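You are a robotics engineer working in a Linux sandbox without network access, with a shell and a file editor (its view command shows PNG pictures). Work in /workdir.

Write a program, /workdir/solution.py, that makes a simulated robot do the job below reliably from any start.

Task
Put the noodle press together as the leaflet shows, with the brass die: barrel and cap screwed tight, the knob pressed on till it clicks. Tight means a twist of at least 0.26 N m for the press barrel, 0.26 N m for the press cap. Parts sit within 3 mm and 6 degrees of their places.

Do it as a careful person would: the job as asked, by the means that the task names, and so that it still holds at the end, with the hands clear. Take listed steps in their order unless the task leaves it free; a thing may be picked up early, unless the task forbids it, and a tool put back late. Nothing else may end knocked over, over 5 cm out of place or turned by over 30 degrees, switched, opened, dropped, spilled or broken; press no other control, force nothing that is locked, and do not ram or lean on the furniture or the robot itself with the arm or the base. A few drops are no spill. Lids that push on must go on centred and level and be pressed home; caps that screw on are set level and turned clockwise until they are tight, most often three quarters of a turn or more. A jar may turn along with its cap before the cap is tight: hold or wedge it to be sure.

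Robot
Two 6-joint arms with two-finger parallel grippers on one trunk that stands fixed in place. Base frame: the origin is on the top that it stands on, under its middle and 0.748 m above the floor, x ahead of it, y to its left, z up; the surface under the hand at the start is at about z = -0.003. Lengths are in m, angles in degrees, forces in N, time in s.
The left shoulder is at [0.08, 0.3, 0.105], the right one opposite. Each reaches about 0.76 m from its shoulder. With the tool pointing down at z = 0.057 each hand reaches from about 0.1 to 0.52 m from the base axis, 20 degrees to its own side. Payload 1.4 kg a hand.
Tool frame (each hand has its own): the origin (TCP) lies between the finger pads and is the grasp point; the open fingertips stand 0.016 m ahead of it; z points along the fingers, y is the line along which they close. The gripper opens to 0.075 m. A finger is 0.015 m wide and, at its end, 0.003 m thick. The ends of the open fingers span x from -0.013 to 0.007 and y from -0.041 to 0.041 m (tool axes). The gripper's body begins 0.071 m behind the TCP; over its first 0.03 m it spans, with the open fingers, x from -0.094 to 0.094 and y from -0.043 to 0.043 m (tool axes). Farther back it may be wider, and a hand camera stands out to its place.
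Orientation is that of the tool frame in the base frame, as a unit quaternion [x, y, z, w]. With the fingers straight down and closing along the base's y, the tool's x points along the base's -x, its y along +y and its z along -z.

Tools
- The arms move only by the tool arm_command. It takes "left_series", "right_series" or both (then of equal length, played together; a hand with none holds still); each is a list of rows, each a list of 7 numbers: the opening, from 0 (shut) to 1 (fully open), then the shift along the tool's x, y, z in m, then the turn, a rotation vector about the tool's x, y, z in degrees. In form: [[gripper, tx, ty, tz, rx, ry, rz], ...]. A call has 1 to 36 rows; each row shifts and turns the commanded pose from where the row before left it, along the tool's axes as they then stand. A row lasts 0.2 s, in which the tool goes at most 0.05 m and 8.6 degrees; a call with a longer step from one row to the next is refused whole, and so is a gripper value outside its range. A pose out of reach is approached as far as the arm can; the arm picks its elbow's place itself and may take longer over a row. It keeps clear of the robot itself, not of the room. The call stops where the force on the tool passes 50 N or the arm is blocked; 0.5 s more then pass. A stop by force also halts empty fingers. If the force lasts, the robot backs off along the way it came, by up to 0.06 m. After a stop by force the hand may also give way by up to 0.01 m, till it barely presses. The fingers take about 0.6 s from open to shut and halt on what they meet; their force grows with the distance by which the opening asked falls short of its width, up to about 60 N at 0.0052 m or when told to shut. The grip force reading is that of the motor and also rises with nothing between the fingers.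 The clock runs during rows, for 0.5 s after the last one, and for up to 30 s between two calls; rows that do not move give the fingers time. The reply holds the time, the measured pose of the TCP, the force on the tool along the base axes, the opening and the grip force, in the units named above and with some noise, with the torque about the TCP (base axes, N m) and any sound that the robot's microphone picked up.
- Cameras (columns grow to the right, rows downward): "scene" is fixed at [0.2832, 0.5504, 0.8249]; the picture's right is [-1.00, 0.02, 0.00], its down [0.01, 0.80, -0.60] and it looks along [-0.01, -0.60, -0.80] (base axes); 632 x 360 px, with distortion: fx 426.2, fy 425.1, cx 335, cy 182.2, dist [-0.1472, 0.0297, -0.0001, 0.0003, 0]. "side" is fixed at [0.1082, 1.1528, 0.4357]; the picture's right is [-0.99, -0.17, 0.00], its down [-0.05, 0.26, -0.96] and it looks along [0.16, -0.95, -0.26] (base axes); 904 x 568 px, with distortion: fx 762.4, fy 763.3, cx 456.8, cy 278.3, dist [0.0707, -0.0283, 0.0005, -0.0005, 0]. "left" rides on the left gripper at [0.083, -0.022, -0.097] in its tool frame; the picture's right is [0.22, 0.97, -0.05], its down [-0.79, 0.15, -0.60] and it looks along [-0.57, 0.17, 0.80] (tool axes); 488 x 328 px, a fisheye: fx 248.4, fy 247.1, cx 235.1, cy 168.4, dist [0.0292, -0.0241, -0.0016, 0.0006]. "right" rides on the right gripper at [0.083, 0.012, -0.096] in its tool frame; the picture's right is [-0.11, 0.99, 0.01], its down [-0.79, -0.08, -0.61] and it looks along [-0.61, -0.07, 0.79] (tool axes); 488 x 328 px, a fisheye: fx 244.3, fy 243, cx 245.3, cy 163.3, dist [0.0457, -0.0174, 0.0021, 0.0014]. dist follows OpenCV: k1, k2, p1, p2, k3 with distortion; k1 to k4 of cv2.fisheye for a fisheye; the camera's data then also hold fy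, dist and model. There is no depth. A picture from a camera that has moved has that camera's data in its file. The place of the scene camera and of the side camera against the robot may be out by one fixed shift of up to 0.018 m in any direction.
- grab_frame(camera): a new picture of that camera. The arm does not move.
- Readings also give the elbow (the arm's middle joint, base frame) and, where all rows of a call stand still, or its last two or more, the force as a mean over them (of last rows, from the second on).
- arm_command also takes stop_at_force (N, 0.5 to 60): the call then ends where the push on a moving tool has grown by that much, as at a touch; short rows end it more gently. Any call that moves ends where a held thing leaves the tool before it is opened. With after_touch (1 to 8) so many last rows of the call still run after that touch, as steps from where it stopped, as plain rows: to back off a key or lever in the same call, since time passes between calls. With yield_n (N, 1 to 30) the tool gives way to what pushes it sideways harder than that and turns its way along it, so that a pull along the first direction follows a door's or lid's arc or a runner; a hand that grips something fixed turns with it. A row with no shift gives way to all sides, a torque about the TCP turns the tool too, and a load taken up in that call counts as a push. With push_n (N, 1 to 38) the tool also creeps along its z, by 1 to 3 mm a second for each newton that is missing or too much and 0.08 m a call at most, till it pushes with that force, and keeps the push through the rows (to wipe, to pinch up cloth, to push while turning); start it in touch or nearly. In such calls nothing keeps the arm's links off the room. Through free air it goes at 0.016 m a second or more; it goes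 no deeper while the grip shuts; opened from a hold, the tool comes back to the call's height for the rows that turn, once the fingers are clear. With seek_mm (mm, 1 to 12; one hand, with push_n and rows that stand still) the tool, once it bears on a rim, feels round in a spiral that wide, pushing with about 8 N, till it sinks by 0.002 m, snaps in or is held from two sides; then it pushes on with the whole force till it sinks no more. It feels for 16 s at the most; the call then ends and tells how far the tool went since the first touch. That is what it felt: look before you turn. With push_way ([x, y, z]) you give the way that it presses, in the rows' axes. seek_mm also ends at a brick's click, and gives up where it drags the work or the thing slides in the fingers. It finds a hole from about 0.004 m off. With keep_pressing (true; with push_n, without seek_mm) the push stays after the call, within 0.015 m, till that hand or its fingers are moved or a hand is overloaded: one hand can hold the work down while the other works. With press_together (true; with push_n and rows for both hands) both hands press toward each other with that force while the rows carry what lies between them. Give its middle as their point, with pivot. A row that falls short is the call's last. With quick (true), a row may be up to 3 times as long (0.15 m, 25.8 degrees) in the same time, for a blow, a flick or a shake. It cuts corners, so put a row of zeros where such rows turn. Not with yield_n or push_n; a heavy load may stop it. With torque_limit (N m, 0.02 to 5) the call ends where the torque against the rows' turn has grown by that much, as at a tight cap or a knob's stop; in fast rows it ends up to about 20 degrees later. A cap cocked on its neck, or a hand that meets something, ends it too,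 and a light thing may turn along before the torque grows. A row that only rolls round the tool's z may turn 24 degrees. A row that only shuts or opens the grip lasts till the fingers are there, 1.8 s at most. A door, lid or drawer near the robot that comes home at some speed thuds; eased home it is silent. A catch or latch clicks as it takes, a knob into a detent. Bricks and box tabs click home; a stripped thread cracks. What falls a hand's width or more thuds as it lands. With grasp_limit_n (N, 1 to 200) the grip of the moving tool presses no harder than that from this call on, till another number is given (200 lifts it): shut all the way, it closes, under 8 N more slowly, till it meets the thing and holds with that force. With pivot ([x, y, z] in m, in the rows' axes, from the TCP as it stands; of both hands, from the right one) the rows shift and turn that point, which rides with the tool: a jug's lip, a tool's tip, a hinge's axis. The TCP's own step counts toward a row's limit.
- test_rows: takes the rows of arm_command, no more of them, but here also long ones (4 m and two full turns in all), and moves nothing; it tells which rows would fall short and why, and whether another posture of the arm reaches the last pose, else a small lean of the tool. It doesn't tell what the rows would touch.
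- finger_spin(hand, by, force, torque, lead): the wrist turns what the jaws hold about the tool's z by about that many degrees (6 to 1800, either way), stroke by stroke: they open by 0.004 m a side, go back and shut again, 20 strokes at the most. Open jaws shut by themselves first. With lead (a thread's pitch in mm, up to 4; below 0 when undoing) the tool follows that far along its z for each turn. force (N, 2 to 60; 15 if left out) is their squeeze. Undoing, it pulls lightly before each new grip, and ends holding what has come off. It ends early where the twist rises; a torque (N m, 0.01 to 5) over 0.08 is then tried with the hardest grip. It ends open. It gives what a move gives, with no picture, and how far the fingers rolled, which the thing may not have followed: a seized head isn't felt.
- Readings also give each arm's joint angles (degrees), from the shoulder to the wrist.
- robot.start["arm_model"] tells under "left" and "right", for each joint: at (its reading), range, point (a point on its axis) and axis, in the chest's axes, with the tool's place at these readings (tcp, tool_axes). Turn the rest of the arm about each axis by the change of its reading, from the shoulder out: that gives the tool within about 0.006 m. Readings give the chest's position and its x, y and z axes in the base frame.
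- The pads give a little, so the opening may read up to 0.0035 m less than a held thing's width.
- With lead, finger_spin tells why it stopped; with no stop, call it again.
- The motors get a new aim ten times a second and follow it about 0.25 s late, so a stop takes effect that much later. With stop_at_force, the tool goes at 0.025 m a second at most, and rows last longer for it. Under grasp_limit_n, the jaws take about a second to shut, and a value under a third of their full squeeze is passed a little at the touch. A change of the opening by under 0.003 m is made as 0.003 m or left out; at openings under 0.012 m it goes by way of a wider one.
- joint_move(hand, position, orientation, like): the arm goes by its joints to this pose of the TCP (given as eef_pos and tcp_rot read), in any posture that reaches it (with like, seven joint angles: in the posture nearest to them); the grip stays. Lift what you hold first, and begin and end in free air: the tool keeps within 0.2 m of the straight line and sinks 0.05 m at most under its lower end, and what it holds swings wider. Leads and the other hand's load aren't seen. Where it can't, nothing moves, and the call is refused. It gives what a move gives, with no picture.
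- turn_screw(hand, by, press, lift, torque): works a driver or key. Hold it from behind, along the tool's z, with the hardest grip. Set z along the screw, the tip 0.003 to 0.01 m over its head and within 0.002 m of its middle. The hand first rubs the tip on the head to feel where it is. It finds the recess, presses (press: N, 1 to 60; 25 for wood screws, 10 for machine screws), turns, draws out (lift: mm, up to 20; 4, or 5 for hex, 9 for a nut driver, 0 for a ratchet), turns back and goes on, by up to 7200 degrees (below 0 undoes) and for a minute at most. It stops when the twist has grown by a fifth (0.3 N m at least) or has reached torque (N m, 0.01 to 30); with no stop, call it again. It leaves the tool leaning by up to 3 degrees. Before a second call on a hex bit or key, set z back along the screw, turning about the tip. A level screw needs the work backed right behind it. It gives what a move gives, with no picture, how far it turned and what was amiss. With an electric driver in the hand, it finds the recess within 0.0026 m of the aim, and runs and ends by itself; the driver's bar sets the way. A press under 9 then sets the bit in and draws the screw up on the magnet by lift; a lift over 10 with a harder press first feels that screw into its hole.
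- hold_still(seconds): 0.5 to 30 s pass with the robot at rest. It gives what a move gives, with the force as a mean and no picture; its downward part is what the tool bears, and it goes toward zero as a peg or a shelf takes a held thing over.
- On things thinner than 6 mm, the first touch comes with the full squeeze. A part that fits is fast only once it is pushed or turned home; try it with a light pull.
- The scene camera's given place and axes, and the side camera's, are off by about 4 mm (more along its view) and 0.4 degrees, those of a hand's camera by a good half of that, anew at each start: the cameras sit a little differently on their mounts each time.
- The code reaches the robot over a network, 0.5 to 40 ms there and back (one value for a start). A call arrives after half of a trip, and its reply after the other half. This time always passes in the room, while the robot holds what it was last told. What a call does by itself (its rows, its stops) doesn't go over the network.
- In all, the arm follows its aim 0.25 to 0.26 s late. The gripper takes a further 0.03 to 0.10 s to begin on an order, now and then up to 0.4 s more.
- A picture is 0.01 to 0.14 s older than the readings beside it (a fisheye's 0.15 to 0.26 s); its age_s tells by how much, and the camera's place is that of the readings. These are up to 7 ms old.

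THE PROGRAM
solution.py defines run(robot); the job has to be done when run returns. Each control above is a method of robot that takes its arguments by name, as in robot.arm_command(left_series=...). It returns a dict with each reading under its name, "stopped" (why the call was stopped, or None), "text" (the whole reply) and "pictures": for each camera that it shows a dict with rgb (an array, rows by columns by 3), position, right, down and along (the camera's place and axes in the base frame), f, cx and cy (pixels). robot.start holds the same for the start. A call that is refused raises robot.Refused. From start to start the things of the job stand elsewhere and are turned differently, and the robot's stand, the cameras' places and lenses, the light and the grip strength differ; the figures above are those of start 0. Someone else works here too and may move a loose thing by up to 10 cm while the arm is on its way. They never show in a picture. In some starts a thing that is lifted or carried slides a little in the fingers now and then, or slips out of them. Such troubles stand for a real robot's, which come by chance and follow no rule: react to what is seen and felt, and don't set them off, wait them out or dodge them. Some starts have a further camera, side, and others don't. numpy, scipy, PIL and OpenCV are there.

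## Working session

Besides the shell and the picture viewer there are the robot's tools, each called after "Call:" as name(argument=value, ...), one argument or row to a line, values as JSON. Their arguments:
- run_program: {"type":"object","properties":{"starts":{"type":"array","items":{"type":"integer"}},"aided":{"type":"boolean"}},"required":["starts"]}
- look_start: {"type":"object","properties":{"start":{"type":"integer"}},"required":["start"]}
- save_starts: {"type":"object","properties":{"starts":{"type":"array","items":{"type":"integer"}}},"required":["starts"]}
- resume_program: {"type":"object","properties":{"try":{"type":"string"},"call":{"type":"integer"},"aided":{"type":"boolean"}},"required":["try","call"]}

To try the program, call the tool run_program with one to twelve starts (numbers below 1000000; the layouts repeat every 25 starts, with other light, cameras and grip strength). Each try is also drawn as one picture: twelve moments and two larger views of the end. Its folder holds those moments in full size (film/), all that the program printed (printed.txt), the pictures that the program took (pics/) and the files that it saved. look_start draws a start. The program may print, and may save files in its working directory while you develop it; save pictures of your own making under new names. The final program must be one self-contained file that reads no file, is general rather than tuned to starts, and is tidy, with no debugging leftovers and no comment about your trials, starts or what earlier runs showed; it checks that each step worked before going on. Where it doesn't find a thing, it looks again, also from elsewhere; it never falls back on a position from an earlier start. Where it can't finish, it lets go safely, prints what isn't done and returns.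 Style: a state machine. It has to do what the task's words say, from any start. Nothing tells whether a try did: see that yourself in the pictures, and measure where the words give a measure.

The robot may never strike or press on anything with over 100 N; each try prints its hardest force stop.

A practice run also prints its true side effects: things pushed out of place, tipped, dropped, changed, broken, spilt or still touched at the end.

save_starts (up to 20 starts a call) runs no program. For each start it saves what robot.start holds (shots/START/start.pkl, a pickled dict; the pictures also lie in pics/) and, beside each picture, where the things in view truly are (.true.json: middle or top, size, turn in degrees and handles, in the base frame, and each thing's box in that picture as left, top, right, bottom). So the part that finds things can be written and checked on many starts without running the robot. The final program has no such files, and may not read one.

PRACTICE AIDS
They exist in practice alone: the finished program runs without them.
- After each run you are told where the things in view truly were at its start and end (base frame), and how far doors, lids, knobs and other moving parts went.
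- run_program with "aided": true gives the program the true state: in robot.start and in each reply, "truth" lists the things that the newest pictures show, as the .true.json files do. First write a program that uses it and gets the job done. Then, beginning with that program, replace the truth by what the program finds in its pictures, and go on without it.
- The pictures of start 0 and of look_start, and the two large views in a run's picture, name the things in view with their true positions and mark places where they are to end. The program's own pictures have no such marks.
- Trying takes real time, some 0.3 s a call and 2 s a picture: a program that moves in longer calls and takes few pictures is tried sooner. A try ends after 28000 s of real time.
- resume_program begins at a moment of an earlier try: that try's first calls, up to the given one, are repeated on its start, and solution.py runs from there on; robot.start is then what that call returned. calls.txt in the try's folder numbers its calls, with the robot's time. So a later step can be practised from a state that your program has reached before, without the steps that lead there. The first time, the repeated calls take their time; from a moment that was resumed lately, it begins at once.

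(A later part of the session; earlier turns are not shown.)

```bash
cd /workdir && cat src/p3_world.py src/p1_shapes.py
```

```text
# ------------------------------------------------------------------------------ the estimate

PLAINLY = 0.5              # the quality of a fit from which on a thing counts as seen


@dataclass
class Thing:
    carrier: str           # "table", "stand", or the side of the hand that holds it
    place: np.ndarray      # its expected pose on the carrier


@dataclass
class Outline:
    """Expected edge points in a picture."""
    pixels: np.ndarray
    normals: np.ndarray
    slopes: np.ndarray     # change of the pixels with the estimated numbers
    outer: np.ndarray      # which points lie on a silhouette
    share: float           # how much of the whole is in sight


@dataclass
class Fit:
    quality: float         # from 0 to 1: how much of the silhouette was met by edges
    share: float
    merit: float = -np.inf
    mean: np.ndarray = None
    spread: np.ndarray = None


class World:
    """A Kalman filter over the errors of both arms and cameras, the table's height, the parts'
    size and the pose of every part.  Its measurements are edges in the hands' pictures."""
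    ARM_DOUBT = np.r_[np.array([1, 1.5, 1.2, 1.8, 1.2, 2.5]) * DEG,            # joints' zeros
                      np.array([0.01, 0.15, 0.25, 0.35, 0.25, 0.01]) * DEG,    # sag for each N m
                      np.full(6, 0.6 * DEG),                                   # joints' scales
                      np.array([0.05, 0.08, 0.06, 0.1, 0.1, 0.2]) * DEG,       # backlash
                      np.full(3, 2 * MM), np.full(3, 0.3 * DEG),               # foot of the arm
                      np.full(3, 3.5 * MM), np.full(3, 0.3 * DEG)]             # tool
    PLAY = np.array([0.07, 0.1, 0.1, 0.14, 0.14, 0.16]) * DEG
    MOUNT_DOUBT = np.r_[2 * MM, 2 * MM, 3.5 * MM, np.full(3, 0.2 * DEG)]
    MODEL_DOUBT = np.r_[np.full(3, 0.15 * MM), np.full(3, 0.12 * DEG), 0.002]

    def __init__(self, mounts):
        self.mounts = mounts
        self.things = {}
        self.last_joints = {side: np.zeros(6) for side in SIDES}
        doubts = {"table": [8 * MM], "size": [0.03], "model": self.MODEL_DOUBT}
        doubts.update({name: np.zeros(6) for name in SHAPES})
        for side in SIDES:
            doubts.update({("arm", side): self.ARM_DOUBT, ("play", side): self.PLAY,
                           ("mount", side): self.MOUNT_DOUBT})
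        ends = np.cumsum([len(doubt) for doubt in doubts.values()])
        self.slot = {key: slice(end - len(doubts[key]), end) for key, end in zip(doubts, ends)}
        self.mean = np.zeros(ends[-1])
        self.spread = np.diag(np.concatenate(list(doubts.values())) ** 2)

    # What is estimated

    def value(self, key):
        return self.mean[self.slot[key]]

    @property
    def size(self):
        return 1 + self.value("size")[0]

    @property
    def table(self):
        return self.value("table")[0]

    def loosen(self, key, doubt, keep=1.0):
        """Keeps only that share of what is known about some numbers, and adds new doubt."""
        slot = self.slot[key]
        self.mean[slot] *= keep
        self.spread[slot] *= keep
        self.spread[:, slot] *= keep
        self.spread[slot, slot] += np.diag(np.square(doubt))

    def put(self, name, carrier, place, doubt):
        self.things[name] = Thing(carrier, place)
        self.loosen(name, doubt, keep=0.0)

    def carried_by(self, carrier):
        return [name for name, thing in self.things.items() if thing.carrier == carrier]

    def standing(self):
        """The things with a known place that no hand holds."""
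        return self.carried_by("table") + (self.carried_by("stand") if "stand" in self.things else [])

    def mount(self, side):
        return self.mounts[side] @ moved(np.eye(4), self.value(("mount", side)))

    @staticmethod
    def _arm_errors(posture):
        """How each of an arm's unknowns moves its tool."""
        jacobian, pose = posture.jacobian, posture.pose
        middle = np.array([0, 15, 85, 55, 90, 0]) * DEG
        return np.hstack([jacobian, jacobian * posture.weight, jacobian * (posture.joints - middle),
                          jacobian * posture.way, twist_map(-pose[:3, 3]), np.kron(np.eye(2), pose[:3, :3])])

    def _play_kept(self, side, posture):
        return np.exp(-np.abs(posture.joints - self.last_joints[side]).max() / (25 * DEG))

    def tool_error(self, side, posture):
        """The step from where a tool is read to where it truly is."""
        play = self.value(("play", side)) * self._play_kept(side, posture)
        return self._arm_errors(posture) @ self.value(("arm", side)) + posture.jacobian @ play

    def tool(self, side, posture):
        return moved(posture.pose, self.tool_error(side, posture))

    def camera(self, view):
        return self.tool(view.side, view.posture) @ self.mount(view.side)

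    def place(self, name):
        """A part's pose on its carrier."""
        thing, step = self.things[name], self.value(name)
        if thing.carrier in SIDES:
            return moved(np.eye(4), step) @ thing.place
        place = moved(thing.place, step)
        if thing.carrier == "stand":
            place[:3, 3] *= self.size
        return place

    def _carrier_pose(self, name, posture):
        carrier = self.things[name].carrier
        if carrier in SIDES:
            return self.tool(carrier, posture)
        return self.pose("stand") if carrier == "stand" else frame(UP * self.table)

    def pose(self, name, posture=None):
        """A part's pose in the base frame; a held one needs the posture of its arm."""
        return self._carrier_pose(name, posture) @ self.place(name)

    def position(self, name):
        return self.pose(name)[:3, 3]

    # What a picture should show

    def _twists(self, name, view):
        """How a hand, the table or a part moves with each of the estimated numbers."""
        twists = np.zeros((6, len(self.mean)))
        if name == "table":
            twists[2, self.slot[name]] = 1
        elif name in SIDES:
            at_tool = twist_map(view.posture.pose[:3, 3])
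            twists[:, self.slot["arm", name]] = at_tool @ self._arm_errors(view.posture)
            twists[:, self.slot["play", name]] = at_tool @ view.posture.jacobian
        else:
            carrier, base = self.things[name].carrier, self._carrier_pose(name, view.posture)
            pivot = base[:3, 3] if carrier in SIDES else self.position(name)
            twists = self._twists(carrier, view)
            twists[:, self.slot[name]] = twist_map(pivot, base[:3, :3])
        return twists

    def hidden(self, view, points, but=None):
        """Which points lie behind a known part."""
        eye = self.camera(view)[:3, 3]
        rays = (points - eye) / norm(points - eye, axis=1, keepdims=True)
        hidden = np.zeros(len(points), bool)
        for name in self.standing() + self.carried_by(view.side):
            if name != but:
                shape, pose = SHAPES[name], self.pose(name, view.posture)
                to_middle = transform(pose, UP * shape.height / 2) - eye
                near = norm(np.cross(rays, to_middle), axis=1) < 1.1 * np.hypot(shape.radius, shape.height / 2)
                if near.any():
                    into = inverse(pose)
                    hidden[near] |= shape.hides(transform(into, points[near]) / self.size,
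                                                transform(into, eye) / self.size)
        return hidden

    def _between_fingers(self, view, points):
        """Which points the camera sees in the gap of its own fingers."""
        points = transform(inverse(self.tool(view.side, view.posture)), points)
        return ((np.abs(points[:, 1]) < view.gap / 2 - 3 * MM) & (points[:, 2] > -50 * MM)
                & (norm(points, axis=1) < 0.07) & (abs(self.mount(view.side)[1, 3]) < view.gap / 2 + 5 * MM))

    def _edge_points(self, view, name, eye):
        """Points and tangents in the base frame, which are outer ones, and the centre of scaling."""
        if name == "fingers":
            rows = [np.r_[start + (end - start) * along + [0, view.gap / 2, 0], end - start] * ([1, sign, 1] * 2)
                    for sign in (1, -1) for start, end in FINGER_EDGES
                    for along in np.linspace(0, 1, 4 + int(norm(end - start) / (3 * MM)))[1:-1]]
            rows, tool = np.array(rows), self.tool(view.side, view.posture)
            points = transform(tool, rows[:, :3])
            return points, rows[:, 3:] @ tool[:3, :3].T, np.ones(len(rows), bool), points
        shape, pose = SHAPES[name], self.pose(name, view.posture)
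        eye = transform(inverse(pose), eye) / self.size
        spacing = min(4 * MM, 3 * norm(eye - UP * shape.height / 2) / view.focal[0])
        points, tangents, outer = shape.edges(eye, spacing)
        centre = self.position("stand") if self.things[name].carrier == "stand" else pose[:3, 3]
        return transform(pose, points * self.size), tangents @ pose[:3, :3].T, outer, centre

    def outline(self, view, names):
        camera = self.camera(view)
        into = inverse(camera)
        camera_twists = self._twists(view.side, view)
        camera_twists[:, self.slot["mount", view.side]] = twist_map(camera[:3, 3], camera[:3, :3])
        pieces, whole, middle = [], 0, None
        for name in names:
            points, tangents, outer, centre = self._edge_points(view, name, camera[:3, 3])
            middle = points.mean(0) if middle is None else middle
            whole += outer.sum()
            pixels = view.project(transform(into, points))
            seen = view.clear[view.index(pixels)] | self._between_fingers(view, points) | (name == "fingers")
            seen[seen] = ~self.hidden(view, points[seen], but=name)
            growth = (points - centre)[seen] / self.size
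            points, tangents, pixels = points[seen], tangents[seen], pixels[seen]
            nudged = view.project(transform(into, points[:, None] + 1e-5 * np.eye(3)))
            shift = (nudged - pixels[:, None]).transpose(0, 2, 1) / 1e-5
            twists = self._twists(view.side if name == "fingers" else name, view) - camera_twists
            model = self.slot["model"].start
            twists[:, model:model + 6] = twist_map(middle)
            slopes = np.concatenate([shift, np.cross(points[:, None], shift)], axis=2) @ twists
            slopes[:, :, self.slot["size"]] = shift @ growth[:, :, None]
            slopes[:, :, model + 6:model + 7] = shift @ (points - middle)[:, :, None]
            along = (shift @ tangents[:, :, None])[:, :, 0]
            normals = along[:, ::-1] * [1, -1] / (norm(along, axis=1, keepdims=True) + 1e-12)
            pieces.append((pixels, normals, slopes, outer[seen]))
        pixels, normals, slopes, outer = map(np.concatenate, zip(*pieces))
        return Outline(pixels, normals, slopes, outer, outer.sum() / max(whole, 1))

    # Fitting

    def begin(self, view):
        """Takes note of a new picture: the joints' play has changed since the last one."""
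        keep = 0.97 * self._play_kept(view.side, view.posture)
        self.loosen(("play", view.side), self.PLAY * np.sqrt(1 - keep ** 2), keep)
        self.last_joints[view.side] = view.posture.joints

    def pin(self, view, name):
        """Learns that a part shows in this picture about where it is now expected."""
        slopes = self.outline(view, [name]).slopes
        if len(slopes):
            shared = self.spread @ slopes.mean(0).T
            self.spread -= shared @ np.linalg.solve(slopes.mean(0) @ shared + 9 * np.eye(2), shared.T)

    @staticmethod
    def _guesses(view, outline, root):
        """A few distinct corrections, in units of doubt, that bring the outline onto edges."""
        random = np.random.default_rng(0)
        some = np.argsort(random.random(len(outline.outer)) - 0.5 * outline.outer)[:130]
        slopes = (outline.slopes[some] @ root).reshape(-1, len(root))
        shapes, sizes, axes = np.linalg.svd(slopes / np.sqrt(len(some)), full_matrices=False)
        wide = sizes > 0.5
        if sizes[0] < 1.0:
            return [np.zeros(len(root))]
        sizes, axes = sizes[wide], axes[wide]
        shapes = np.float32(shapes[:, wide] * sizes * np.sqrt(len(some))).T
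        cloud = 1.3 * random.standard_normal((int(np.clip(300 * sizes[0], 500, 5000)), len(sizes)))
        for slack in (6, 4, 3, 2, 2, 1, 1):
            if slack > max(2, sizes[0]):
                continue
            pixels = np.float32(outline.pixels[some]) + (np.float32(cloud) @ shapes).reshape(len(cloud), -1, 2)
            match = view.edge_match(pixels, outline.normals[some], slack).mean(1)
            best = cloud[np.argsort(0.004 * (cloud ** 2).sum(1) - match)[:60]]
            jitter = random.standard_normal((14, *best.shape)) * np.minimum(0.6, 0.55 * slack / sizes)
            cloud = np.vstack([best, *(best + jitter)])
        guesses = [np.zeros(len(sizes))]
        for guess in best:
            if len(guesses) < 4 and all(norm((guess - other) * sizes) > 1.5 for other in guesses):
                guesses.append(guess)
        return [guess @ axes for guess in guesses]

    def _refine(self, view, names, root, guess):
        """Draws the outline onto the nearest edges, from a guess; the estimate stays as it is."""
        prior, fit = self.mean, Fit(0.0, 0.0)
        for widths in ((2, 1.5, 1.2, 1), (1, 0.8, 0.7, 0.7, 0.7)):
            self.mean = prior + root @ guess
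            outline = self.outline(view, names)
            self.mean = prior
            if outline.outer.sum() < 12:
                return Fit(0.0, outline.share)
            offsets, worth = view.edges_near(outline.pixels, outline.normals)
            slopes = np.einsum("ni,nij->nj", outline.normals, outline.slopes) @ root
            offsets = offsets + (slopes @ guess)[:, None]
            trust = np.where(outline.outer, 1.5, 0.7)
            for width in widths:
                pull = worth * np.exp(-0.5 * ((offsets - (slopes @ guess)[:, None]) / width) ** 2)
                total = pull.sum(1)
                weights = trust / (total + 0.25)
                firmness = np.eye(len(root)) + slopes.T @ (slopes * (weights * total)[:, None])
                guess = np.linalg.solve(firmness, slopes.T @ (weights * (pull * offsets).sum(1)))
            merit = 0.5 * np.mean(trust * np.log1p(total / 0.25)) * min(len(total), 150) - 0.5 * guess @ guess
            fit = Fit(np.mean(np.minimum(total / 0.35, 1)[outline.outer]), outline.share, merit,
                      prior + root @ guess, root @ np.linalg.solve(firmness, root.T))
        return fit

    def try_fit(self, view, names):
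        """The best fit of these parts, taken together, to a picture."""
        self.loosen("model", self.MODEL_DOUBT, keep=0.0)
        outline = self.outline(view, names)
        if outline.outer.sum() < 12:
            return Fit(0.0, outline.share)
        root = np.linalg.cholesky(self.spread + 1e-12 * np.eye(len(self.mean)))
        fits = [self._refine(view, names, root, guess) for guess in self._guesses(view, outline, root)]
        return max(fits, key=lambda fit: fit.merit)

    def accept(self, fit):
        self.mean, self.spread = fit.mean.copy(), (fit.spread + fit.spread.T) / 2

    def fit(self, view, names):
        """Fits parts to a picture and learns from it if they are plainly there."""
        fit = self.try_fit(view, names)
        if fit.quality >= PLAINLY:
            self.accept(fit)

    def track(self, view, names, doubt):
        """Fits parts to a picture, allowing that the first may have shifted by about doubt.
        Returns how plainly they are there; 1 if the picture cannot show them."""
        fit, before = self.try_fit(view, names), self.saved()
        if fit.mean is None:
            return 1.0
        self.loosen(names[0], doubt)
        shifted_fit = self.try_fit(view, names)
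        self.restore(before)
        if shifted_fit.merit > fit.merit + 8 and shifted_fit.quality > 0.6:
            fit = shifted_fit
        if fit.quality >= PLAINLY:
            self.accept(fit)
        return fit.quality

    def saved(self):
        return dict(self.things), self.mean.copy(), self.spread.copy()

    def restore(self, saved):
        self.things, self.mean, self.spread = dict(saved[0]), saved[1].copy(), saved[2].copy()


# ------------------------------------------------------------------------------------ shapes

class Solid:
    """A turned body.  Its profile lists (radius, height) in mm, counter-clockwise; a third
    number marks a rounded corner, which shows only where it forms the outline."""

    def __init__(self, profile, place=np.eye(4)):
        self.corners = np.array([corner[:2] for corner in profile]) * MM
        self.sharp = [len(corner) == 2 for corner in profile]
        self.faces = np.roll(self.corners, -1, 0) - self.corners
        self.normals = self.faces[:, ::-1] * [1, -1] / norm(self.faces, axis=1, keepdims=True)
        self.place, self.into = place, inverse(place)

    def edges(self, eye, spacing):
        """Points on the edges that face the eye, their tangents, and which lie on the outline."""
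        eye = transform(self.into, eye)
        away, facing = norm(eye[:2]) + 1e-9, bearing(eye)
        found = []
        for i, (radius, height) in enumerate(self.corners):
            if radius > 0:
                count = max(6, int(2 * np.pi * radius / spacing))
                angle = (np.arange(count) + 0.5) * 2 * np.pi / count
                below, above = (n[0] * (away * np.cos(angle) - radius) + n[1] * (eye[2] - height) > 0
                                for n in self.normals[[i - 1, i]])
                keep = (below | above) if self.sharp[i] else (below ^ above)
                c, s = np.cos(angle[keep] + facing), np.sin(angle[keep] + facing)
                found.append(np.column_stack([radius * c, radius * s, height + 0 * c,
                                              -s, c, 0 * c, (below ^ above)[keep]]))
            normal, (wider, higher) = self.normals[i], self.faces[i]
            count = round(np.hypot(wider, higher) / spacing)
            if normal[0] < 0.05 or count == 0:
                continue
            grazing = (radius - normal[1] * (eye[2] - height) / normal[0]) / away
            if abs(grazing) < 1:
                along = (np.arange(count)[:, None] + 0.5) / count
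                for angle in facing + np.arccos(grazing) * np.array([1, -1]):
                    tangent = wider * heading(angle) + higher * UP
                    points = radius * heading(angle) + height * UP + along * tangent
                    found.append(np.hstack([points, np.tile([*tangent / norm(tangent), 1], (count, 1))]))
        found = np.vstack(found)
        return transform(self.place, found[:, :3]), found[:, 3:6] @ self.place[:3, :3].T, found[:, 6] > 0

    def hides(self, points, eye):
        """Which points this body hides from the eye."""
        points = transform(self.into, points)
        ray = transform(self.into, eye) - points
        ray /= norm(ray, axis=1, keepdims=True)
        a, b, c = ((u[:, :2] * v[:, :2]).sum(1) for u, v in ((ray, ray), (ray, points), (points, points)))
        radius, height = self.corners.T[:, :, None]
        wider, higher = self.faces.T[:, :, None]
        flat = higher == 0
        slope = wider / np.where(flat, 1, higher)
        reach = (height - points[:, 2]) / (ray[:, 2] + 1e-12)
        out = np.sqrt(np.abs(a * reach ** 2 + 2 * b * reach + c)) - radius
        hit = flat & (reach > 0.6 * MM) & (out * (out - wider) < 0)
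        cone, growth = radius + slope * (points[:, 2] - height), slope * ray[:, 2]
        square, linear = a - growth ** 2 + 1e-12, b - cone * growth
        root = linear ** 2 - square * (c - cone ** 2)
        for sign in (1, -1):
            reach = (sign * np.sqrt(np.abs(root)) - linear) / square
            up = points[:, 2] + reach * ray[:, 2] - height
            hit |= (root > 0) & (reach > 0.6 * MM) & (up * (up - higher) < 0)
        return hit.any(0)


def tube(start, end, radius):
    """A round bar between two points (all in mm)."""
    length = norm(end - start)
    return Solid([(0, 0), (radius, 0, 1), (radius, length, 1), (0, length)],
                 frame(start * MM, rotation(turn_between(UP, end - start))))


class Shape:
    """A part of middling size: its origin is the middle of its foot, its z is its axis."""

    def __init__(self, *solids):
        self.solids = solids
        self.radius, self.height = np.vstack([solid.corners for solid in solids]).max(0)

    def edges(self, eye, spacing):
        points, tangents, outline = map(np.concatenate, zip(*(s.edges(eye, spacing) for s in self.solids)))
        seen = ~self.hides(points, eye)
        return points[seen], tangents[seen], outline[seen]

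    def hides(self, points, eye):
        return np.any([solid.hides(points, eye) for solid in self.solids], axis=0)


RING = Solid([(65.8, 1.5), (84.8, 1.5), (84.8, 9.9), (65.8, 9.9)])
NECK = Solid([(18.3, 76.8), (32.9, 76.8), (32.9, 83.5), (24.2, 83.5), (24.2, 95.4), (22.9, 95.4),
              (22.9, 90.8), (18.3, 90.8)])
LEGS = [tube(r0 * heading(angle) + z0 * UP, r1 * heading(angle) + z1 * UP, 5.1)
        for angle in (0, 120 * DEG, 240 * DEG)
        for r0, z0, r1, z1 in ((75.4, 11.2, 61.1, 68.6), (56.7, 74.1, 32, 80.3))]
SHAPES = {
    "stand": Shape(RING, NECK, *LEGS),
    "die": Shape(Solid([(0, 0.5), (21.8, 0.5), (21.8, 7), (18.3, 7), (18.3, 1.6), (0, 1.6)])),
    "barrel": Shape(Solid([(25.5, 0), (28.6, 0), (28.6, 16.7), (23.6, 16.7), (23.6, 92.6),
                           (20.9, 92.6), (20.9, 12), (25.5, 12)])),
    "piston": Shape(Solid([(0, 0.5), (20, 0.5), (20, 9.2), (4.6, 9.2), (4.6, 114.5), (3.65, 114.5),
                           (3.65, 127.7), (0, 127.7)])),
    "cap": Shape(Solid([(24, 0), (27.7, 0), (27.7, 12.6), (9.4, 12.6), (9.4, 20), (5.3, 20),
                        (5.3, 10), (24, 10)])),
    "knob": Shape(Solid([(0, 0), (12.35, 0), (12.35, 16.9), (19.6, 18.6, 1), (22.1, 20.7, 1), (22.1, 30.7, 1),
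                         (20.4, 33.4, 1), (12.3, 37.2, 1), (0, 38.1, 1)])),
}
ROUND_STAND = Shape(RING, NECK)
TRAY_FLOOR, TRAY_RIM = 4 * MM, 12 * MM

# One finger in the tool's axes, y counted from its pad: the edges that its camera sees, and its hull.
FINGER_EDGES = np.array([[(-41, 1.66, -23), (-6.2, 0, 16.3)], [(4, 0.66, 17.6), (5.4, 3, 16.65)],
                         [(5.4, 3, 16.65), (5.75, 7.7, -11.4)], [(5.75, 7.7, -11.4), (5.6, 20.55, -41.9)]]) * MM
FINGER_HULLS = [np.array(hull) * MM for hull in (
    [(5, 0, 17), (-7, 0, 17), (5, 3, 17), (-7, 3, 17), (6, 0, -11), (6, 8, -11), (-31, 0, -11), (-31, 8, -11)],
    [(6, 0, -11), (6, 8, -11), (-31, 0, -11), (-31, 8, -11), (6, 25, -48), (6, 28, -62), (6, 0, -62),
     (-80, 0, -62), (-60, 38, -62)])]
```

```bash
cd /workdir && cat src/p0_geom.py src/p2_view.py dev/trace.py dev/log.py build.sh; ./build.sh dev/log.py dev/trace.py; free -m
```

```text
"""Puts the noodle press together: brass die, barrel, piston, cap and knob, in that order.

The hand cameras find the parts by fitting their outlines.  Every fit also refines one joint
estimate of the table's height, the parts' size and the errors of the arms' readings.  The wrists
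cannot point straight down as high as the press stands, so the hands work with leaning fingers
and screw about the press's axis in strokes.  Job, at the end, is the state machine.

Lengths are in metres and angles in radians; DEG and MM mark numbers given in other units.
"""
from dataclasses import dataclass, replace
from enum import Enum, auto
from itertools import product

import cv2
import numpy as np
from scipy.spatial.transform import Rotation

DEG = np.pi / 180
MM = 0.001
UP = np.array([0.0, 0.0, 1.0])
SIDES = ("left", "right")
norm = np.linalg.norm
inverse = np.linalg.inv


# ---------------------------------------------------------------------------------- geometry

def skew(v):
    return np.array([[0, -v[2], v[1]], [v[2], 0, -v[0]], [-v[1], v[0], 0]], float)


def rotation(vector):
    """The matrix of a rotation vector."""
    return cv2.Rodrigues(np.asarray(vector, float))[0]


def rotation_vector(matrix):
    return Rotation.from_matrix(matrix).as_rotvec()


def turn_between(a, b):
    """The rotation vector that takes direction a to direction b the shortest way."""
    axis = np.cross(a, b)
    return axis / (norm(axis) + 1e-12) * np.arctan2(norm(axis), np.dot(a, b))


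def frame(position=(0, 0, 0), axes=np.eye(3)):
    pose = np.eye(4)
    pose[:3, :3], pose[:3, 3] = axes, position
    return pose


def transform(pose, points):
    return np.asarray(points) @ pose[:3, :3].T + pose[:3, 3]


def moved(pose, step):
    """The pose shifted by step[:3] and turned by step[3:] about its own origin (outer axes)."""
    return frame(pose[:3, 3] + step[:3], rotation(step[3:]) @ pose[:3, :3])


def difference(pose, start):
    """The step that moves start to pose."""
    return np.r_[pose[:3, 3] - start[:3, 3], rotation_vector(pose[:3, :3] @ start[:3, :3].T)]


def shifted(pose, shift):
    return frame(pose[:3, 3] + shift, pose[:3, :3])


def turned_about(pose, point, vector):
    turn = rotation(vector)
    return frame(point - turn @ point, turn) @ pose


def twist_map(point, axes=np.eye(3)):
    """Takes a small shift and a small turn about point, in these axes, to a twist at the origin."""
    return np.block([[axes, skew(point) @ axes], [np.zeros((3, 3)), axes]])


def heading(angle):
    return np.array([np.cos(angle), np.sin(angle), 0.0])


def bearing(vector):
    return np.arctan2(vector[1], vector[0])


def wrapped(angle):
    return (angle + np.pi) % (2 * np.pi) - np.pi


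def leaning(toward, lean):
    """Tool axes with a level closing line and the fingers leaning from plumb toward a heading."""
    return rotation(UP * toward) @ rotation([0, -lean, 0]) @ np.diag([-1.0, 1.0, -1.0])


# ---------------------------------------------------------------------------------- pictures

@dataclass
class Posture:
    """An arm as its motors tell it."""
    pose: np.ndarray       # of the tool
    joints: np.ndarray
    jacobian: np.ndarray
    weight: np.ndarray     # torque of the arm's own weight on each joint
    way: np.ndarray        # the way each joint turned last, from -1 to 1


class View:
    """One picture from a hand's fisheye camera."""
    CHANNELS = np.float32([[0.33, 0.34, 0.33], [0.8, 0, -0.8], [0.5, -1, 0.5]])
    DIRECTIONS = 12

    def __init__(self, picture, side, posture, mount, gap):
        self.side, self.posture, self.gap = side, posture, gap
        self.focal = np.array([picture["f"], picture["fy"]])
        self.centre = np.array([picture["cx"], picture["cy"]])
        self.lens = np.r_[np.asarray(picture["dist"])[3::-1], 1.0]
        raw = np.asarray(picture["rgb"], np.float32)
        self.colour = cv2.GaussianBlur(raw, (0, 0), 1.0)
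        self.image = cv2.GaussianBlur(raw, (0, 0), 0.9) @ self.CHANNELS.T
        self.image[..., 0] = cv2.GaussianBlur(raw @ self.CHANNELS[0], (0, 0), 0.6)
        self.clear = self._clear_of_gripper(mount)
        gripper = self.colour[(cv2.erode(np.uint8(~self.clear), np.ones((15, 15))) > 0) & (self.colour.max(2) > 12)]
        self.colour /= np.median(gripper / gripper.mean(1, keepdims=True), axis=0)
        self._edge_maps = {}

    def project(self, points):
        """Pixels of points given in the camera's axes."""
        off = np.hypot(points[..., 0], points[..., 1]) + 1e-12
        angle = np.arctan2(off, points[..., 2])
        bent = angle * np.polyval(self.lens, np.minimum(angle ** 2, 2.0))
        return points[..., :2] * (bent / off)[..., None] * self.focal + self.centre

    def _clear_of_gripper(self, mount):
        rows, columns = np.indices(self.colour.shape[:2])
        rim = norm((np.dstack([columns, rows]) - self.centre) / self.focal, axis=2) > 0.9
        clear = np.uint8(~(rim & (self.colour.max(2) < 10)))
        body = np.array([(x, y, z) for x in (-90, 5) for y in (-60, 60) for z in (-56, -100)]) * MM
        fingers = [(hull + [0, self.gap / 2, 0]) * [1, sign, 1] for hull in FINGER_HULLS for sign in (1, -1)]
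        for hull in fingers + [body]:
            dense = (hull[:, None] + hull).reshape(-1, 3) / 2
            pixels = self.project(transform(inverse(mount), dense)).round().astype(np.int32)
            cv2.fillConvexPoly(clear, cv2.convexHull(pixels), 0)
        return cv2.erode(clear, np.ones((5, 5)), borderValue=0) > 0

    def index(self, pixels):
        """Rows and columns of pixels; those outside land on the border, which is never clear."""
        pixels = (pixels + 0.5).astype(int)
        return tuple(np.clip(pixels[..., 1 - i], 0, self.clear.shape[i] - 1) for i in (0, 1))

    @staticmethod
    def _edge_worth(across, along, light):
        """From 0 to 1: how plainly an edge shows, by the squared gradients across and along it."""
        return across / (across + 6 * along + (1 + 0.03 * light) ** 2)

    def edge_match(self, pixels, normals, slack):
        """How plainly edges with these normals show within slack pixels of these places."""
        if not self._edge_maps:
            gx, gy = (cv2.Sobel(self.image, -1, *order, scale=1 / 8) for order in ((1, 0), (0, 1)))
            xx, xy, yy = (gx * gx).sum(2), (gx * gy).sum(2), (gy * gy).sum(2)
            maps = []
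            for angle in np.arange(self.DIRECTIONS) * np.pi / self.DIRECTIONS:
                c, s = float(np.cos(angle)), float(np.sin(angle))
                across = c * c * xx + 2 * c * s * xy + s * s * yy
                beside = [cv2.warpAffine(across, np.float32([[1, 0, k * c], [0, 1, k * s]]), across.shape[::-1])
                          for k in (1.5, -1.5)]
                crest = (across >= np.maximum(*beside)) & self.clear
                maps.append(np.uint8(250 * crest * self._edge_worth(across, xx + yy - across, self.image[..., 0])))
            self._edge_maps[0] = np.array(maps)
        if slack not in self._edge_maps:
            disc = cv2.getStructuringElement(cv2.MORPH_ELLIPSE, (2 * slack + 1, 2 * slack + 1))
            self._edge_maps[slack] = np.array([cv2.GaussianBlur(cv2.dilate(layer, disc), (0, 0), slack / 2)
                                               for layer in self._edge_maps[0]])
        direction = np.arctan2(normals[..., 1], normals[..., 0]) * self.DIRECTIONS / np.pi
        return self._edge_maps[slack][(direction.round().astype(int) % self.DIRECTIONS, *self.index(pixels))] / 250

    def edges_near(self, pixels, normals):
        """For each pixel the plainest few edges along its normal: their offsets and their worth."""
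        offsets = np.arange(-6, 6.1, 0.5)
        line = pixels[:, None] + offsets[:, None] * normals[:, None]
        aside = 1.2 * normals[:, None, ::-1] * [1, -1]
        one, middle, other = (cv2.remap(self.image, np.float32(line + k * aside), None, cv2.INTER_CUBIC,
                                        borderMode=cv2.BORDER_REPLICATE) for k in (-1, 0, 1))
        mean = (one + middle + other) / 3
        across = norm(mean[:, 4:] - mean[:, :-4], axis=2) / 2
        along = norm(one - other, axis=2)[:, 3:-3] / 2.4
        before, at, after = across[:, :-2], across[:, 1:-1], across[:, 2:]
        crest = (at > before) & (at >= after)
        worth = crest * self._edge_worth(at ** 2, along ** 2, mean[:, 3:-3, 0])
        places = offsets[3:-3] + crest * 0.25 * (before - after) / np.minimum(before - 2 * at + after, -1e-6)
        best = np.argsort(-worth, axis=1)[:, :4]
        return np.take_along_axis(places, best, 1), np.take_along_axis(worth, best, 1)

    def colours(self, pixels):
        """Colours at pixels, balanced so that the gripper is grey."""
        return self.colour[self.index(pixels)]


TN={'stand':'press stand','die':'brass die','barrel':'press barrel','piston':'press piston','cap':'press cap','knob':'wooden knob','star':'star die'}
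OUT=open('trace.txt','w')
_print=print
def T(*a): _print(*a,file=OUT); OUT.flush()
def print(*a):
    T('!!',*a)
    if not str(a[0]).startswith('check'): _print(*a)
K6=np.array([1e3,1e3,1e3,57.3,57.3,57.3])
JOB=[None]
def tr(n):
    t=[t for t in (JOB[0].robot.truth or []) if t['name']==TN[n]]
    return (t[0]['centre'][:2],t[0]['foot_top_z'],t[0]['yaw'],t[0]['tilt']) if t else None
def _wrap_state(k):
    f=getattr(Job,k)
    def g(s):
        g=s.grasp
        if k!='choose': T('==',k.upper(),s.todo[:1],s.hand.side,'call',s.robot.n,'t',getattr(s.robot,'t',0),'%s hold %.0f swing %.0f lean %.0f cost %.1f r %.2f'%(g.hand.side,g.hold*1e3,wrapped(g.toward-g.hand.bearing(s.world.position(s.name)))/DEG,g.lean/DEG,g.cost,g.hand.distance(s.world.position(s.name))) if k=='take' else '')
        if k=='set_down': _print('set down',s.name)
        n=s.todo[:1]
        r=f(s)
        if k=='check': T('   check',n[0],(s.world.value(n[0])*K6).round(1),tr(n[0]),tr('stand'))
        return r
    setattr(Job,k,g)
SNAP={}
for _s in State:
    if hasattr(Job,_s.name.lower()): _wrap_state(_s.name.lower())
_tf=World.try_fit; FITS=[]
def _tf2(s,v,n):
    f=_tf(s,v,n); FITS.append(f); del FITS[:-4]; return f
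World.try_fit=_tf2
_track=World.track
def _track2(s,v,names,*a,**k):
    FITS.clear(); b=s.pose(names[0],v.posture); r=_track(s,v,names,*a,**k); d=difference(s.pose(names[0],v.posture),b)*K6
    T(f'   pic{len(LOG)-1}',names[0],' '.join(f'{f.quality:.2f}/{f.share:.1f}/{f.merit:.0f}' for f in FITS),d.round(1),'at',(s.pose(names[0],v.posture)[:3,3]*1e3).round(1),tr(names[0]),'' if r>=.5 else 'FAILED')
    LOG[-1]['after']=s.mean.copy(); LOG[-1]['things_after']={k:(t.carrier,t.place) for k,t in s.things.items()}
    return r
World.track=_track2
def rel():
    s=JOB[0]
    if not s.todo or s.name not in s.world.things or 'stand' not in s.world.things: return None
    p=s.world.pose(s.name,s.hand.posture); return np.r_[(p[:3,3]-s.world.position('stand'))/s.world.size*1e3,p[:2,2]/DEG].round(1)
_rd=Hand._read
def _rd2(self,r):
    _rd(self,r); self.robot.t=r.get('time_s')
    if getattr(self,'tracing',None): T('        .',rel(),self.force,self.moment,'lag %.1f'%((self.pose[2,3]-self.goal[2,3])*1e3))
    if r.get('stopped'): T('   STOP',r['stopped'],'at',self.position)
    if r.get('heard'): T('   HEARD',r['heard'],self.force)
Hand._read=_rd2
_lower=Hand.lower
def _lower2(s,pose,*a,**k):
    s.tracing=bool(s.world.carried_by(s.side))
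    try: r=_lower(s,pose,*a,**k)
    finally: s.tracing=False
    T('   lower',r,rel(),'miss',(difference(pose,s.pose)*K6).round(1),s.force); return r
Hand.lower=_lower2
_grip=Hand.grip
def _grip2(s,o,*a,**k):
    _grip(s,o,*a,**k)
    if o==0: T('   gap %.1f'%(s.gap*1e3),'size %.3f'%s.world.size)
Hand.grip=_grip2
_tw=Job.twist; TW=[]
def _tw2(s,a):
    t=_tw(s,a); TW.append((t,s.hand.force[2])); return t
Job.twist=_tw2
_st=Job.stroke
def _st2(s,*a,**k):
    TW.clear(); r=_st(s,*a,**k); T('   stroke h %.1f'%(s.height()*1e3),tr(s.name),' '.join('%.0f'%(t[0]*100) for t in TW),'| F',' '.join('%.0f'%t[1] for t in TW)); return r
Job.stroke=_st2
_pr=Job.press
def _pr2(s):
    s.hand.tracing=True
    try: return _pr(s)
    finally: s.hand.tracing=False
Job.press=_pr2
_find=find
def find(world,views,name,*a,**k):
    r=_find(world,views,name,*a,**k); T('   find',name,r,len(views),'last pic',len(LOG)-1,(world.position(name)*1e3).round(1) if r else ''); return r
def run(robot):
    j=JOB[0]=Job(Spy(robot))
    try: j.run()
    finally: dump(); import resource; T('maxrss',resource.getrusage(0).ru_maxrss//1024)

# ---- development only
import pickle, time, copy
np.set_printoptions(suppress=True, precision=2, linewidth=170)
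LOG = []
_View_init = View.__init__
def _vi(self, picture, *a):
    _View_init(self, picture, *a); self.picture = picture
View.__init__ = _vi
class Spy:
    def __init__(s, robot): s.robot = robot; s.start = robot.start; s.Refused = robot.Refused; s.truth = robot.start.get('truth'); s.n = 0
    def __getattr__(s, k):
        def f(**kw):
            r = getattr(s.robot, k)(**kw); s.n += 1
            if k == 'grab_frame': s.truth = r.get('truth')
            return r
        return f
_look = Hand.look
def _lk(self):
    v = _look(self)
    LOG.append(dict(side=self.side, pic=v.picture, posture=dict(v.posture.__dict__), gap=v.gap, truth=self.robot.truth, call=self.robot.n,
                    things={k: (t.carrier, t.place) for k, t in self.world.things.items()}, mean=self.world.mean.copy(), spread=self.world.spread.copy(), mounts=self.world.mounts))
    return v
Hand.look = _lk
def dump():
    pickle.dump(LOG, open('log.pkl', 'wb'))
#!/bin/bash
# build.sh [dev files...]
cd /workdir; cat src/p*.py "$@" > solution.py; python3 -m py_compile solution.py
               total        used        free      shared  buff/cache   available
Mem:            3983         366        3607          13         233        3617
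Swap:              0           0           0
```

Call:
run_program(
  starts=[5,8,15,16],
  aided=true,
)

```text
start 5: the program ran to its end; ended at 693 s after 558 calls; force stops 0; side effects: none; picture: runs/017_start5/film.png
truly, at the start (base frame, m): press stand middle [0.411, 0.09, 0.044], turned 85.0 degrees; brass die middle [0.25, 0.311, 0.005], turned -169.0 degrees; press piston middle [0.36, -0.181, 0.064], turned -137.0 degrees; press barrel middle [0.367, 0.359, 0.046], turned 6.0 degrees; press cap middle [0.202, -0.157, 0.011], turned 67.0 degrees; wooden knob middle [0.303, -0.297, 0.02], turned 46.0 degrees; blue tray middle [0.313, -0.225, 0.003], turned -93.0 degrees; blue tray middle [0.324, 0.38, 0.003], turned -91.0 degrees; star die middle [0.255, 0.422, 0.005], turned 179.0 degrees; noodle press leaflet middle [0.637, 0.05, 0.13], turned -94.0 degrees
truly, at the end (base frame, m): press stand middle [0.413, 0.087, 0.044], turned 84.0 degrees; brass die middle [0.413, 0.088, 0.09], turned 125.0 degrees; press piston middle [0.413, 0.087, 0.156], turned -110.0 degrees; press barrel middle [0.413, 0.087, 0.126], turned -62.0 degrees; press cap middle [0.201, -0.162, 0.011], turned 64.0 degrees; wooden knob middle [0.303, -0.297, 0.02], turned 46.0 degrees; star die middle [0.255, 0.422, 0.005], turned 179.0 degrees; blue tray middle [0.324, 0.38, 0.003], turned -91.0 degrees; blue tray middle [0.313, -0.225, 0.003], turned -93.0 degrees
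TAKE: the fingers meet something beside the cap
INSERT: the left hand cannot reach its goal
INSERT: the left hand cannot reach its goal
INSERT: the left hand cannot reach its goal
INSERT: the left hand cannot reach its goal
INSERT: the left hand cannot reach its goal
INSERT: the left hand cannot reach its goal
INSERT: the left hand cannot reach its goal
INSERT: the left hand cannot reach its goal
INSERT: the left hand cannot reach its goal
set down cap
Not done: cap, knob.

start 8: the program ran to its end; ended at 124 s after 87 calls; force stops 0; side effects: none; picture: runs/017_start8/film.png
truly, at the start (base frame, m): press stand middle [0.354, 0.289, 0.041], turned -90.0 degrees; brass die middle [0.329, 0.529, 0.0], turned -123.0 degrees; press piston middle [0.33, -0.037, 0.061], turned -85.0 degrees; press barrel middle [0.427, 0.561, 0.043], turned -44.0 degrees; press cap middle [0.125, -0.096, 0.007], turned -135.0 degrees; wooden knob middle [0.241, 0.025, 0.015], turned 162.0 degrees; star die middle [0.337, 0.659, 0.0], turned 164.0 degrees; blue tray middle [0.393, 0.601, -0.002], turned -106.0 degrees; blue tray middle [0.251, -0.046, -0.002], turned -109.0 degrees
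truly, at the end (base frame, m): press stand middle [0.354, 0.289, 0.041], turned -90.0 degrees; brass die middle [0.342, 0.534, 0.0], turned -120.0 degrees; press piston middle [0.33, -0.037, 0.061], turned -85.0 degrees; press barrel middle [0.427, 0.561, 0.043], turned -44.0 degrees; press cap middle [0.125, -0.096, 0.007], turned -135.0 degrees; wooden knob middle [0.241, 0.025, 0.015], turned 162.0 degrees; star die middle [0.337, 0.659, 0.0], turned 164.0 degrees; blue tray middle [0.393, 0.601, -0.002], turned -106.0 degrees
CARRY: the die has slipped out of the fingers
PLAN: no hand gets at the die
PLAN: no hand gets at the die
PLAN: no hand gets at the die
PLAN: no hand gets at the die
PLAN: no hand gets at the die
PLAN: no hand gets at the die
PLAN: no hand gets at the die
PLAN: no hand gets at the die
PLAN: no hand gets at the die
Not done: die, barrel, piston, cap, knob.

start 15: the program ran to its end; ended at 1015 s after 838 calls; force stops 0; side effects: none; picture: runs/017_start15/film.png
truly, at the start (base frame, m): press stand middle [0.304, 0.377, 0.037], turned -81.0 degrees; brass die middle [0.117, 0.608, -0.002], turned -108.0 degrees; press piston middle [0.342, 0.15, 0.057], turned -42.0 degrees; press barrel middle [0.253, 0.663, 0.039], turned -7.0 degrees; press cap middle [0.177, -0.008, 0.005], turned -7.0 degrees; wooden knob middle [0.182, 0.095, 0.013], turned 128.0 degrees; noodle press leaflet middle [0.554, 0.435, 0.123], turned -80.0 degrees; blue tray middle [0.292, 0.049, -0.003], turned -62.0 degrees
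truly, at the end (base frame, m): press stand middle [0.306, 0.376, 0.037], turned -82.0 degrees; brass die middle [0.306, 0.377, 0.083], turned -170.0 degrees; press piston middle [0.307, 0.377, 0.149], turned 7.0 degrees; press barrel middle [0.306, 0.376, 0.119], turned -110.0 degrees; press cap middle [0.306, 0.376, 0.164], turned 93.0 degrees; wooden knob middle [0.307, 0.377, 0.216], turned -124.0 degrees; blue tray middle [0.196, 0.687, -0.003], turned -85.0 degrees; star die middle [0.123, 0.721, -0.002], turned -175.0 degrees; noodle press leaflet middle [0.554, 0.435, 0.123], turned -80.0 degrees
The press is together.

start 16: the program ran to its end; ended at 127 s after 85 calls; force stops 0; side effects: none; picture: runs/017_start16/film.png
truly, at the start (base frame, m): press stand middle [0.401, 0.049, 0.049], turned -106.0 degrees; brass die middle [0.311, 0.341, 0.008], turned 103.0 degrees; press piston middle [0.383, -0.176, 0.07], turned -106.0 degrees; press barrel middle [0.435, 0.311, 0.051], turned 74.0 degrees; press cap middle [0.251, -0.149, 0.014], turned -38.0 degrees; wooden knob middle [0.201, -0.296, 0.023], turned -37.0 degrees; blue tray middle [0.389, 0.383, 0.006], turned -98.0 degrees; blue tray middle [0.316, -0.255, 0.006], turned -92.0 degrees; star die middle [0.325, 0.432, 0.008], turned 172.0 degrees; noodle press leaflet middle [0.64, 0.013, 0.132], turned -95.0 degrees
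truly, at the end (base frame, m): press stand middle [0.401, 0.049, 0.049], turned -106.0 degrees; brass die middle [0.318, 0.342, 0.008], turned 104.0 degrees; press piston middle [0.383, -0.176, 0.07], turned -106.0 degrees; press barrel middle [0.435, 0.311, 0.051], turned 74.0 degrees; press cap middle [0.251, -0.149, 0.014], turned -38.0 degrees; wooden knob middle [0.201, -0.296, 0.023], turned -37.0 degrees; star die middle [0.325, 0.432, 0.008], turned 172.0 degrees; blue tray middle [0.389, 0.383, 0.006], turned -98.0 degrees; blue tray middle [0.316, -0.255, 0.006], turned -92.0 degrees
TAKE: the die has slipped out of the fingers
PLAN: no hand gets at the die
PLAN: no hand gets at the die
PLAN: no hand gets at the die
PLAN: no hand gets at the die
PLAN: no hand gets at the die
PLAN: no hand gets at the die
PLAN: no hand gets at the die
PLAN: no hand gets at the die
PLAN: no hand gets at the die
Not done: die, barrel, piston, cap, knob.
```

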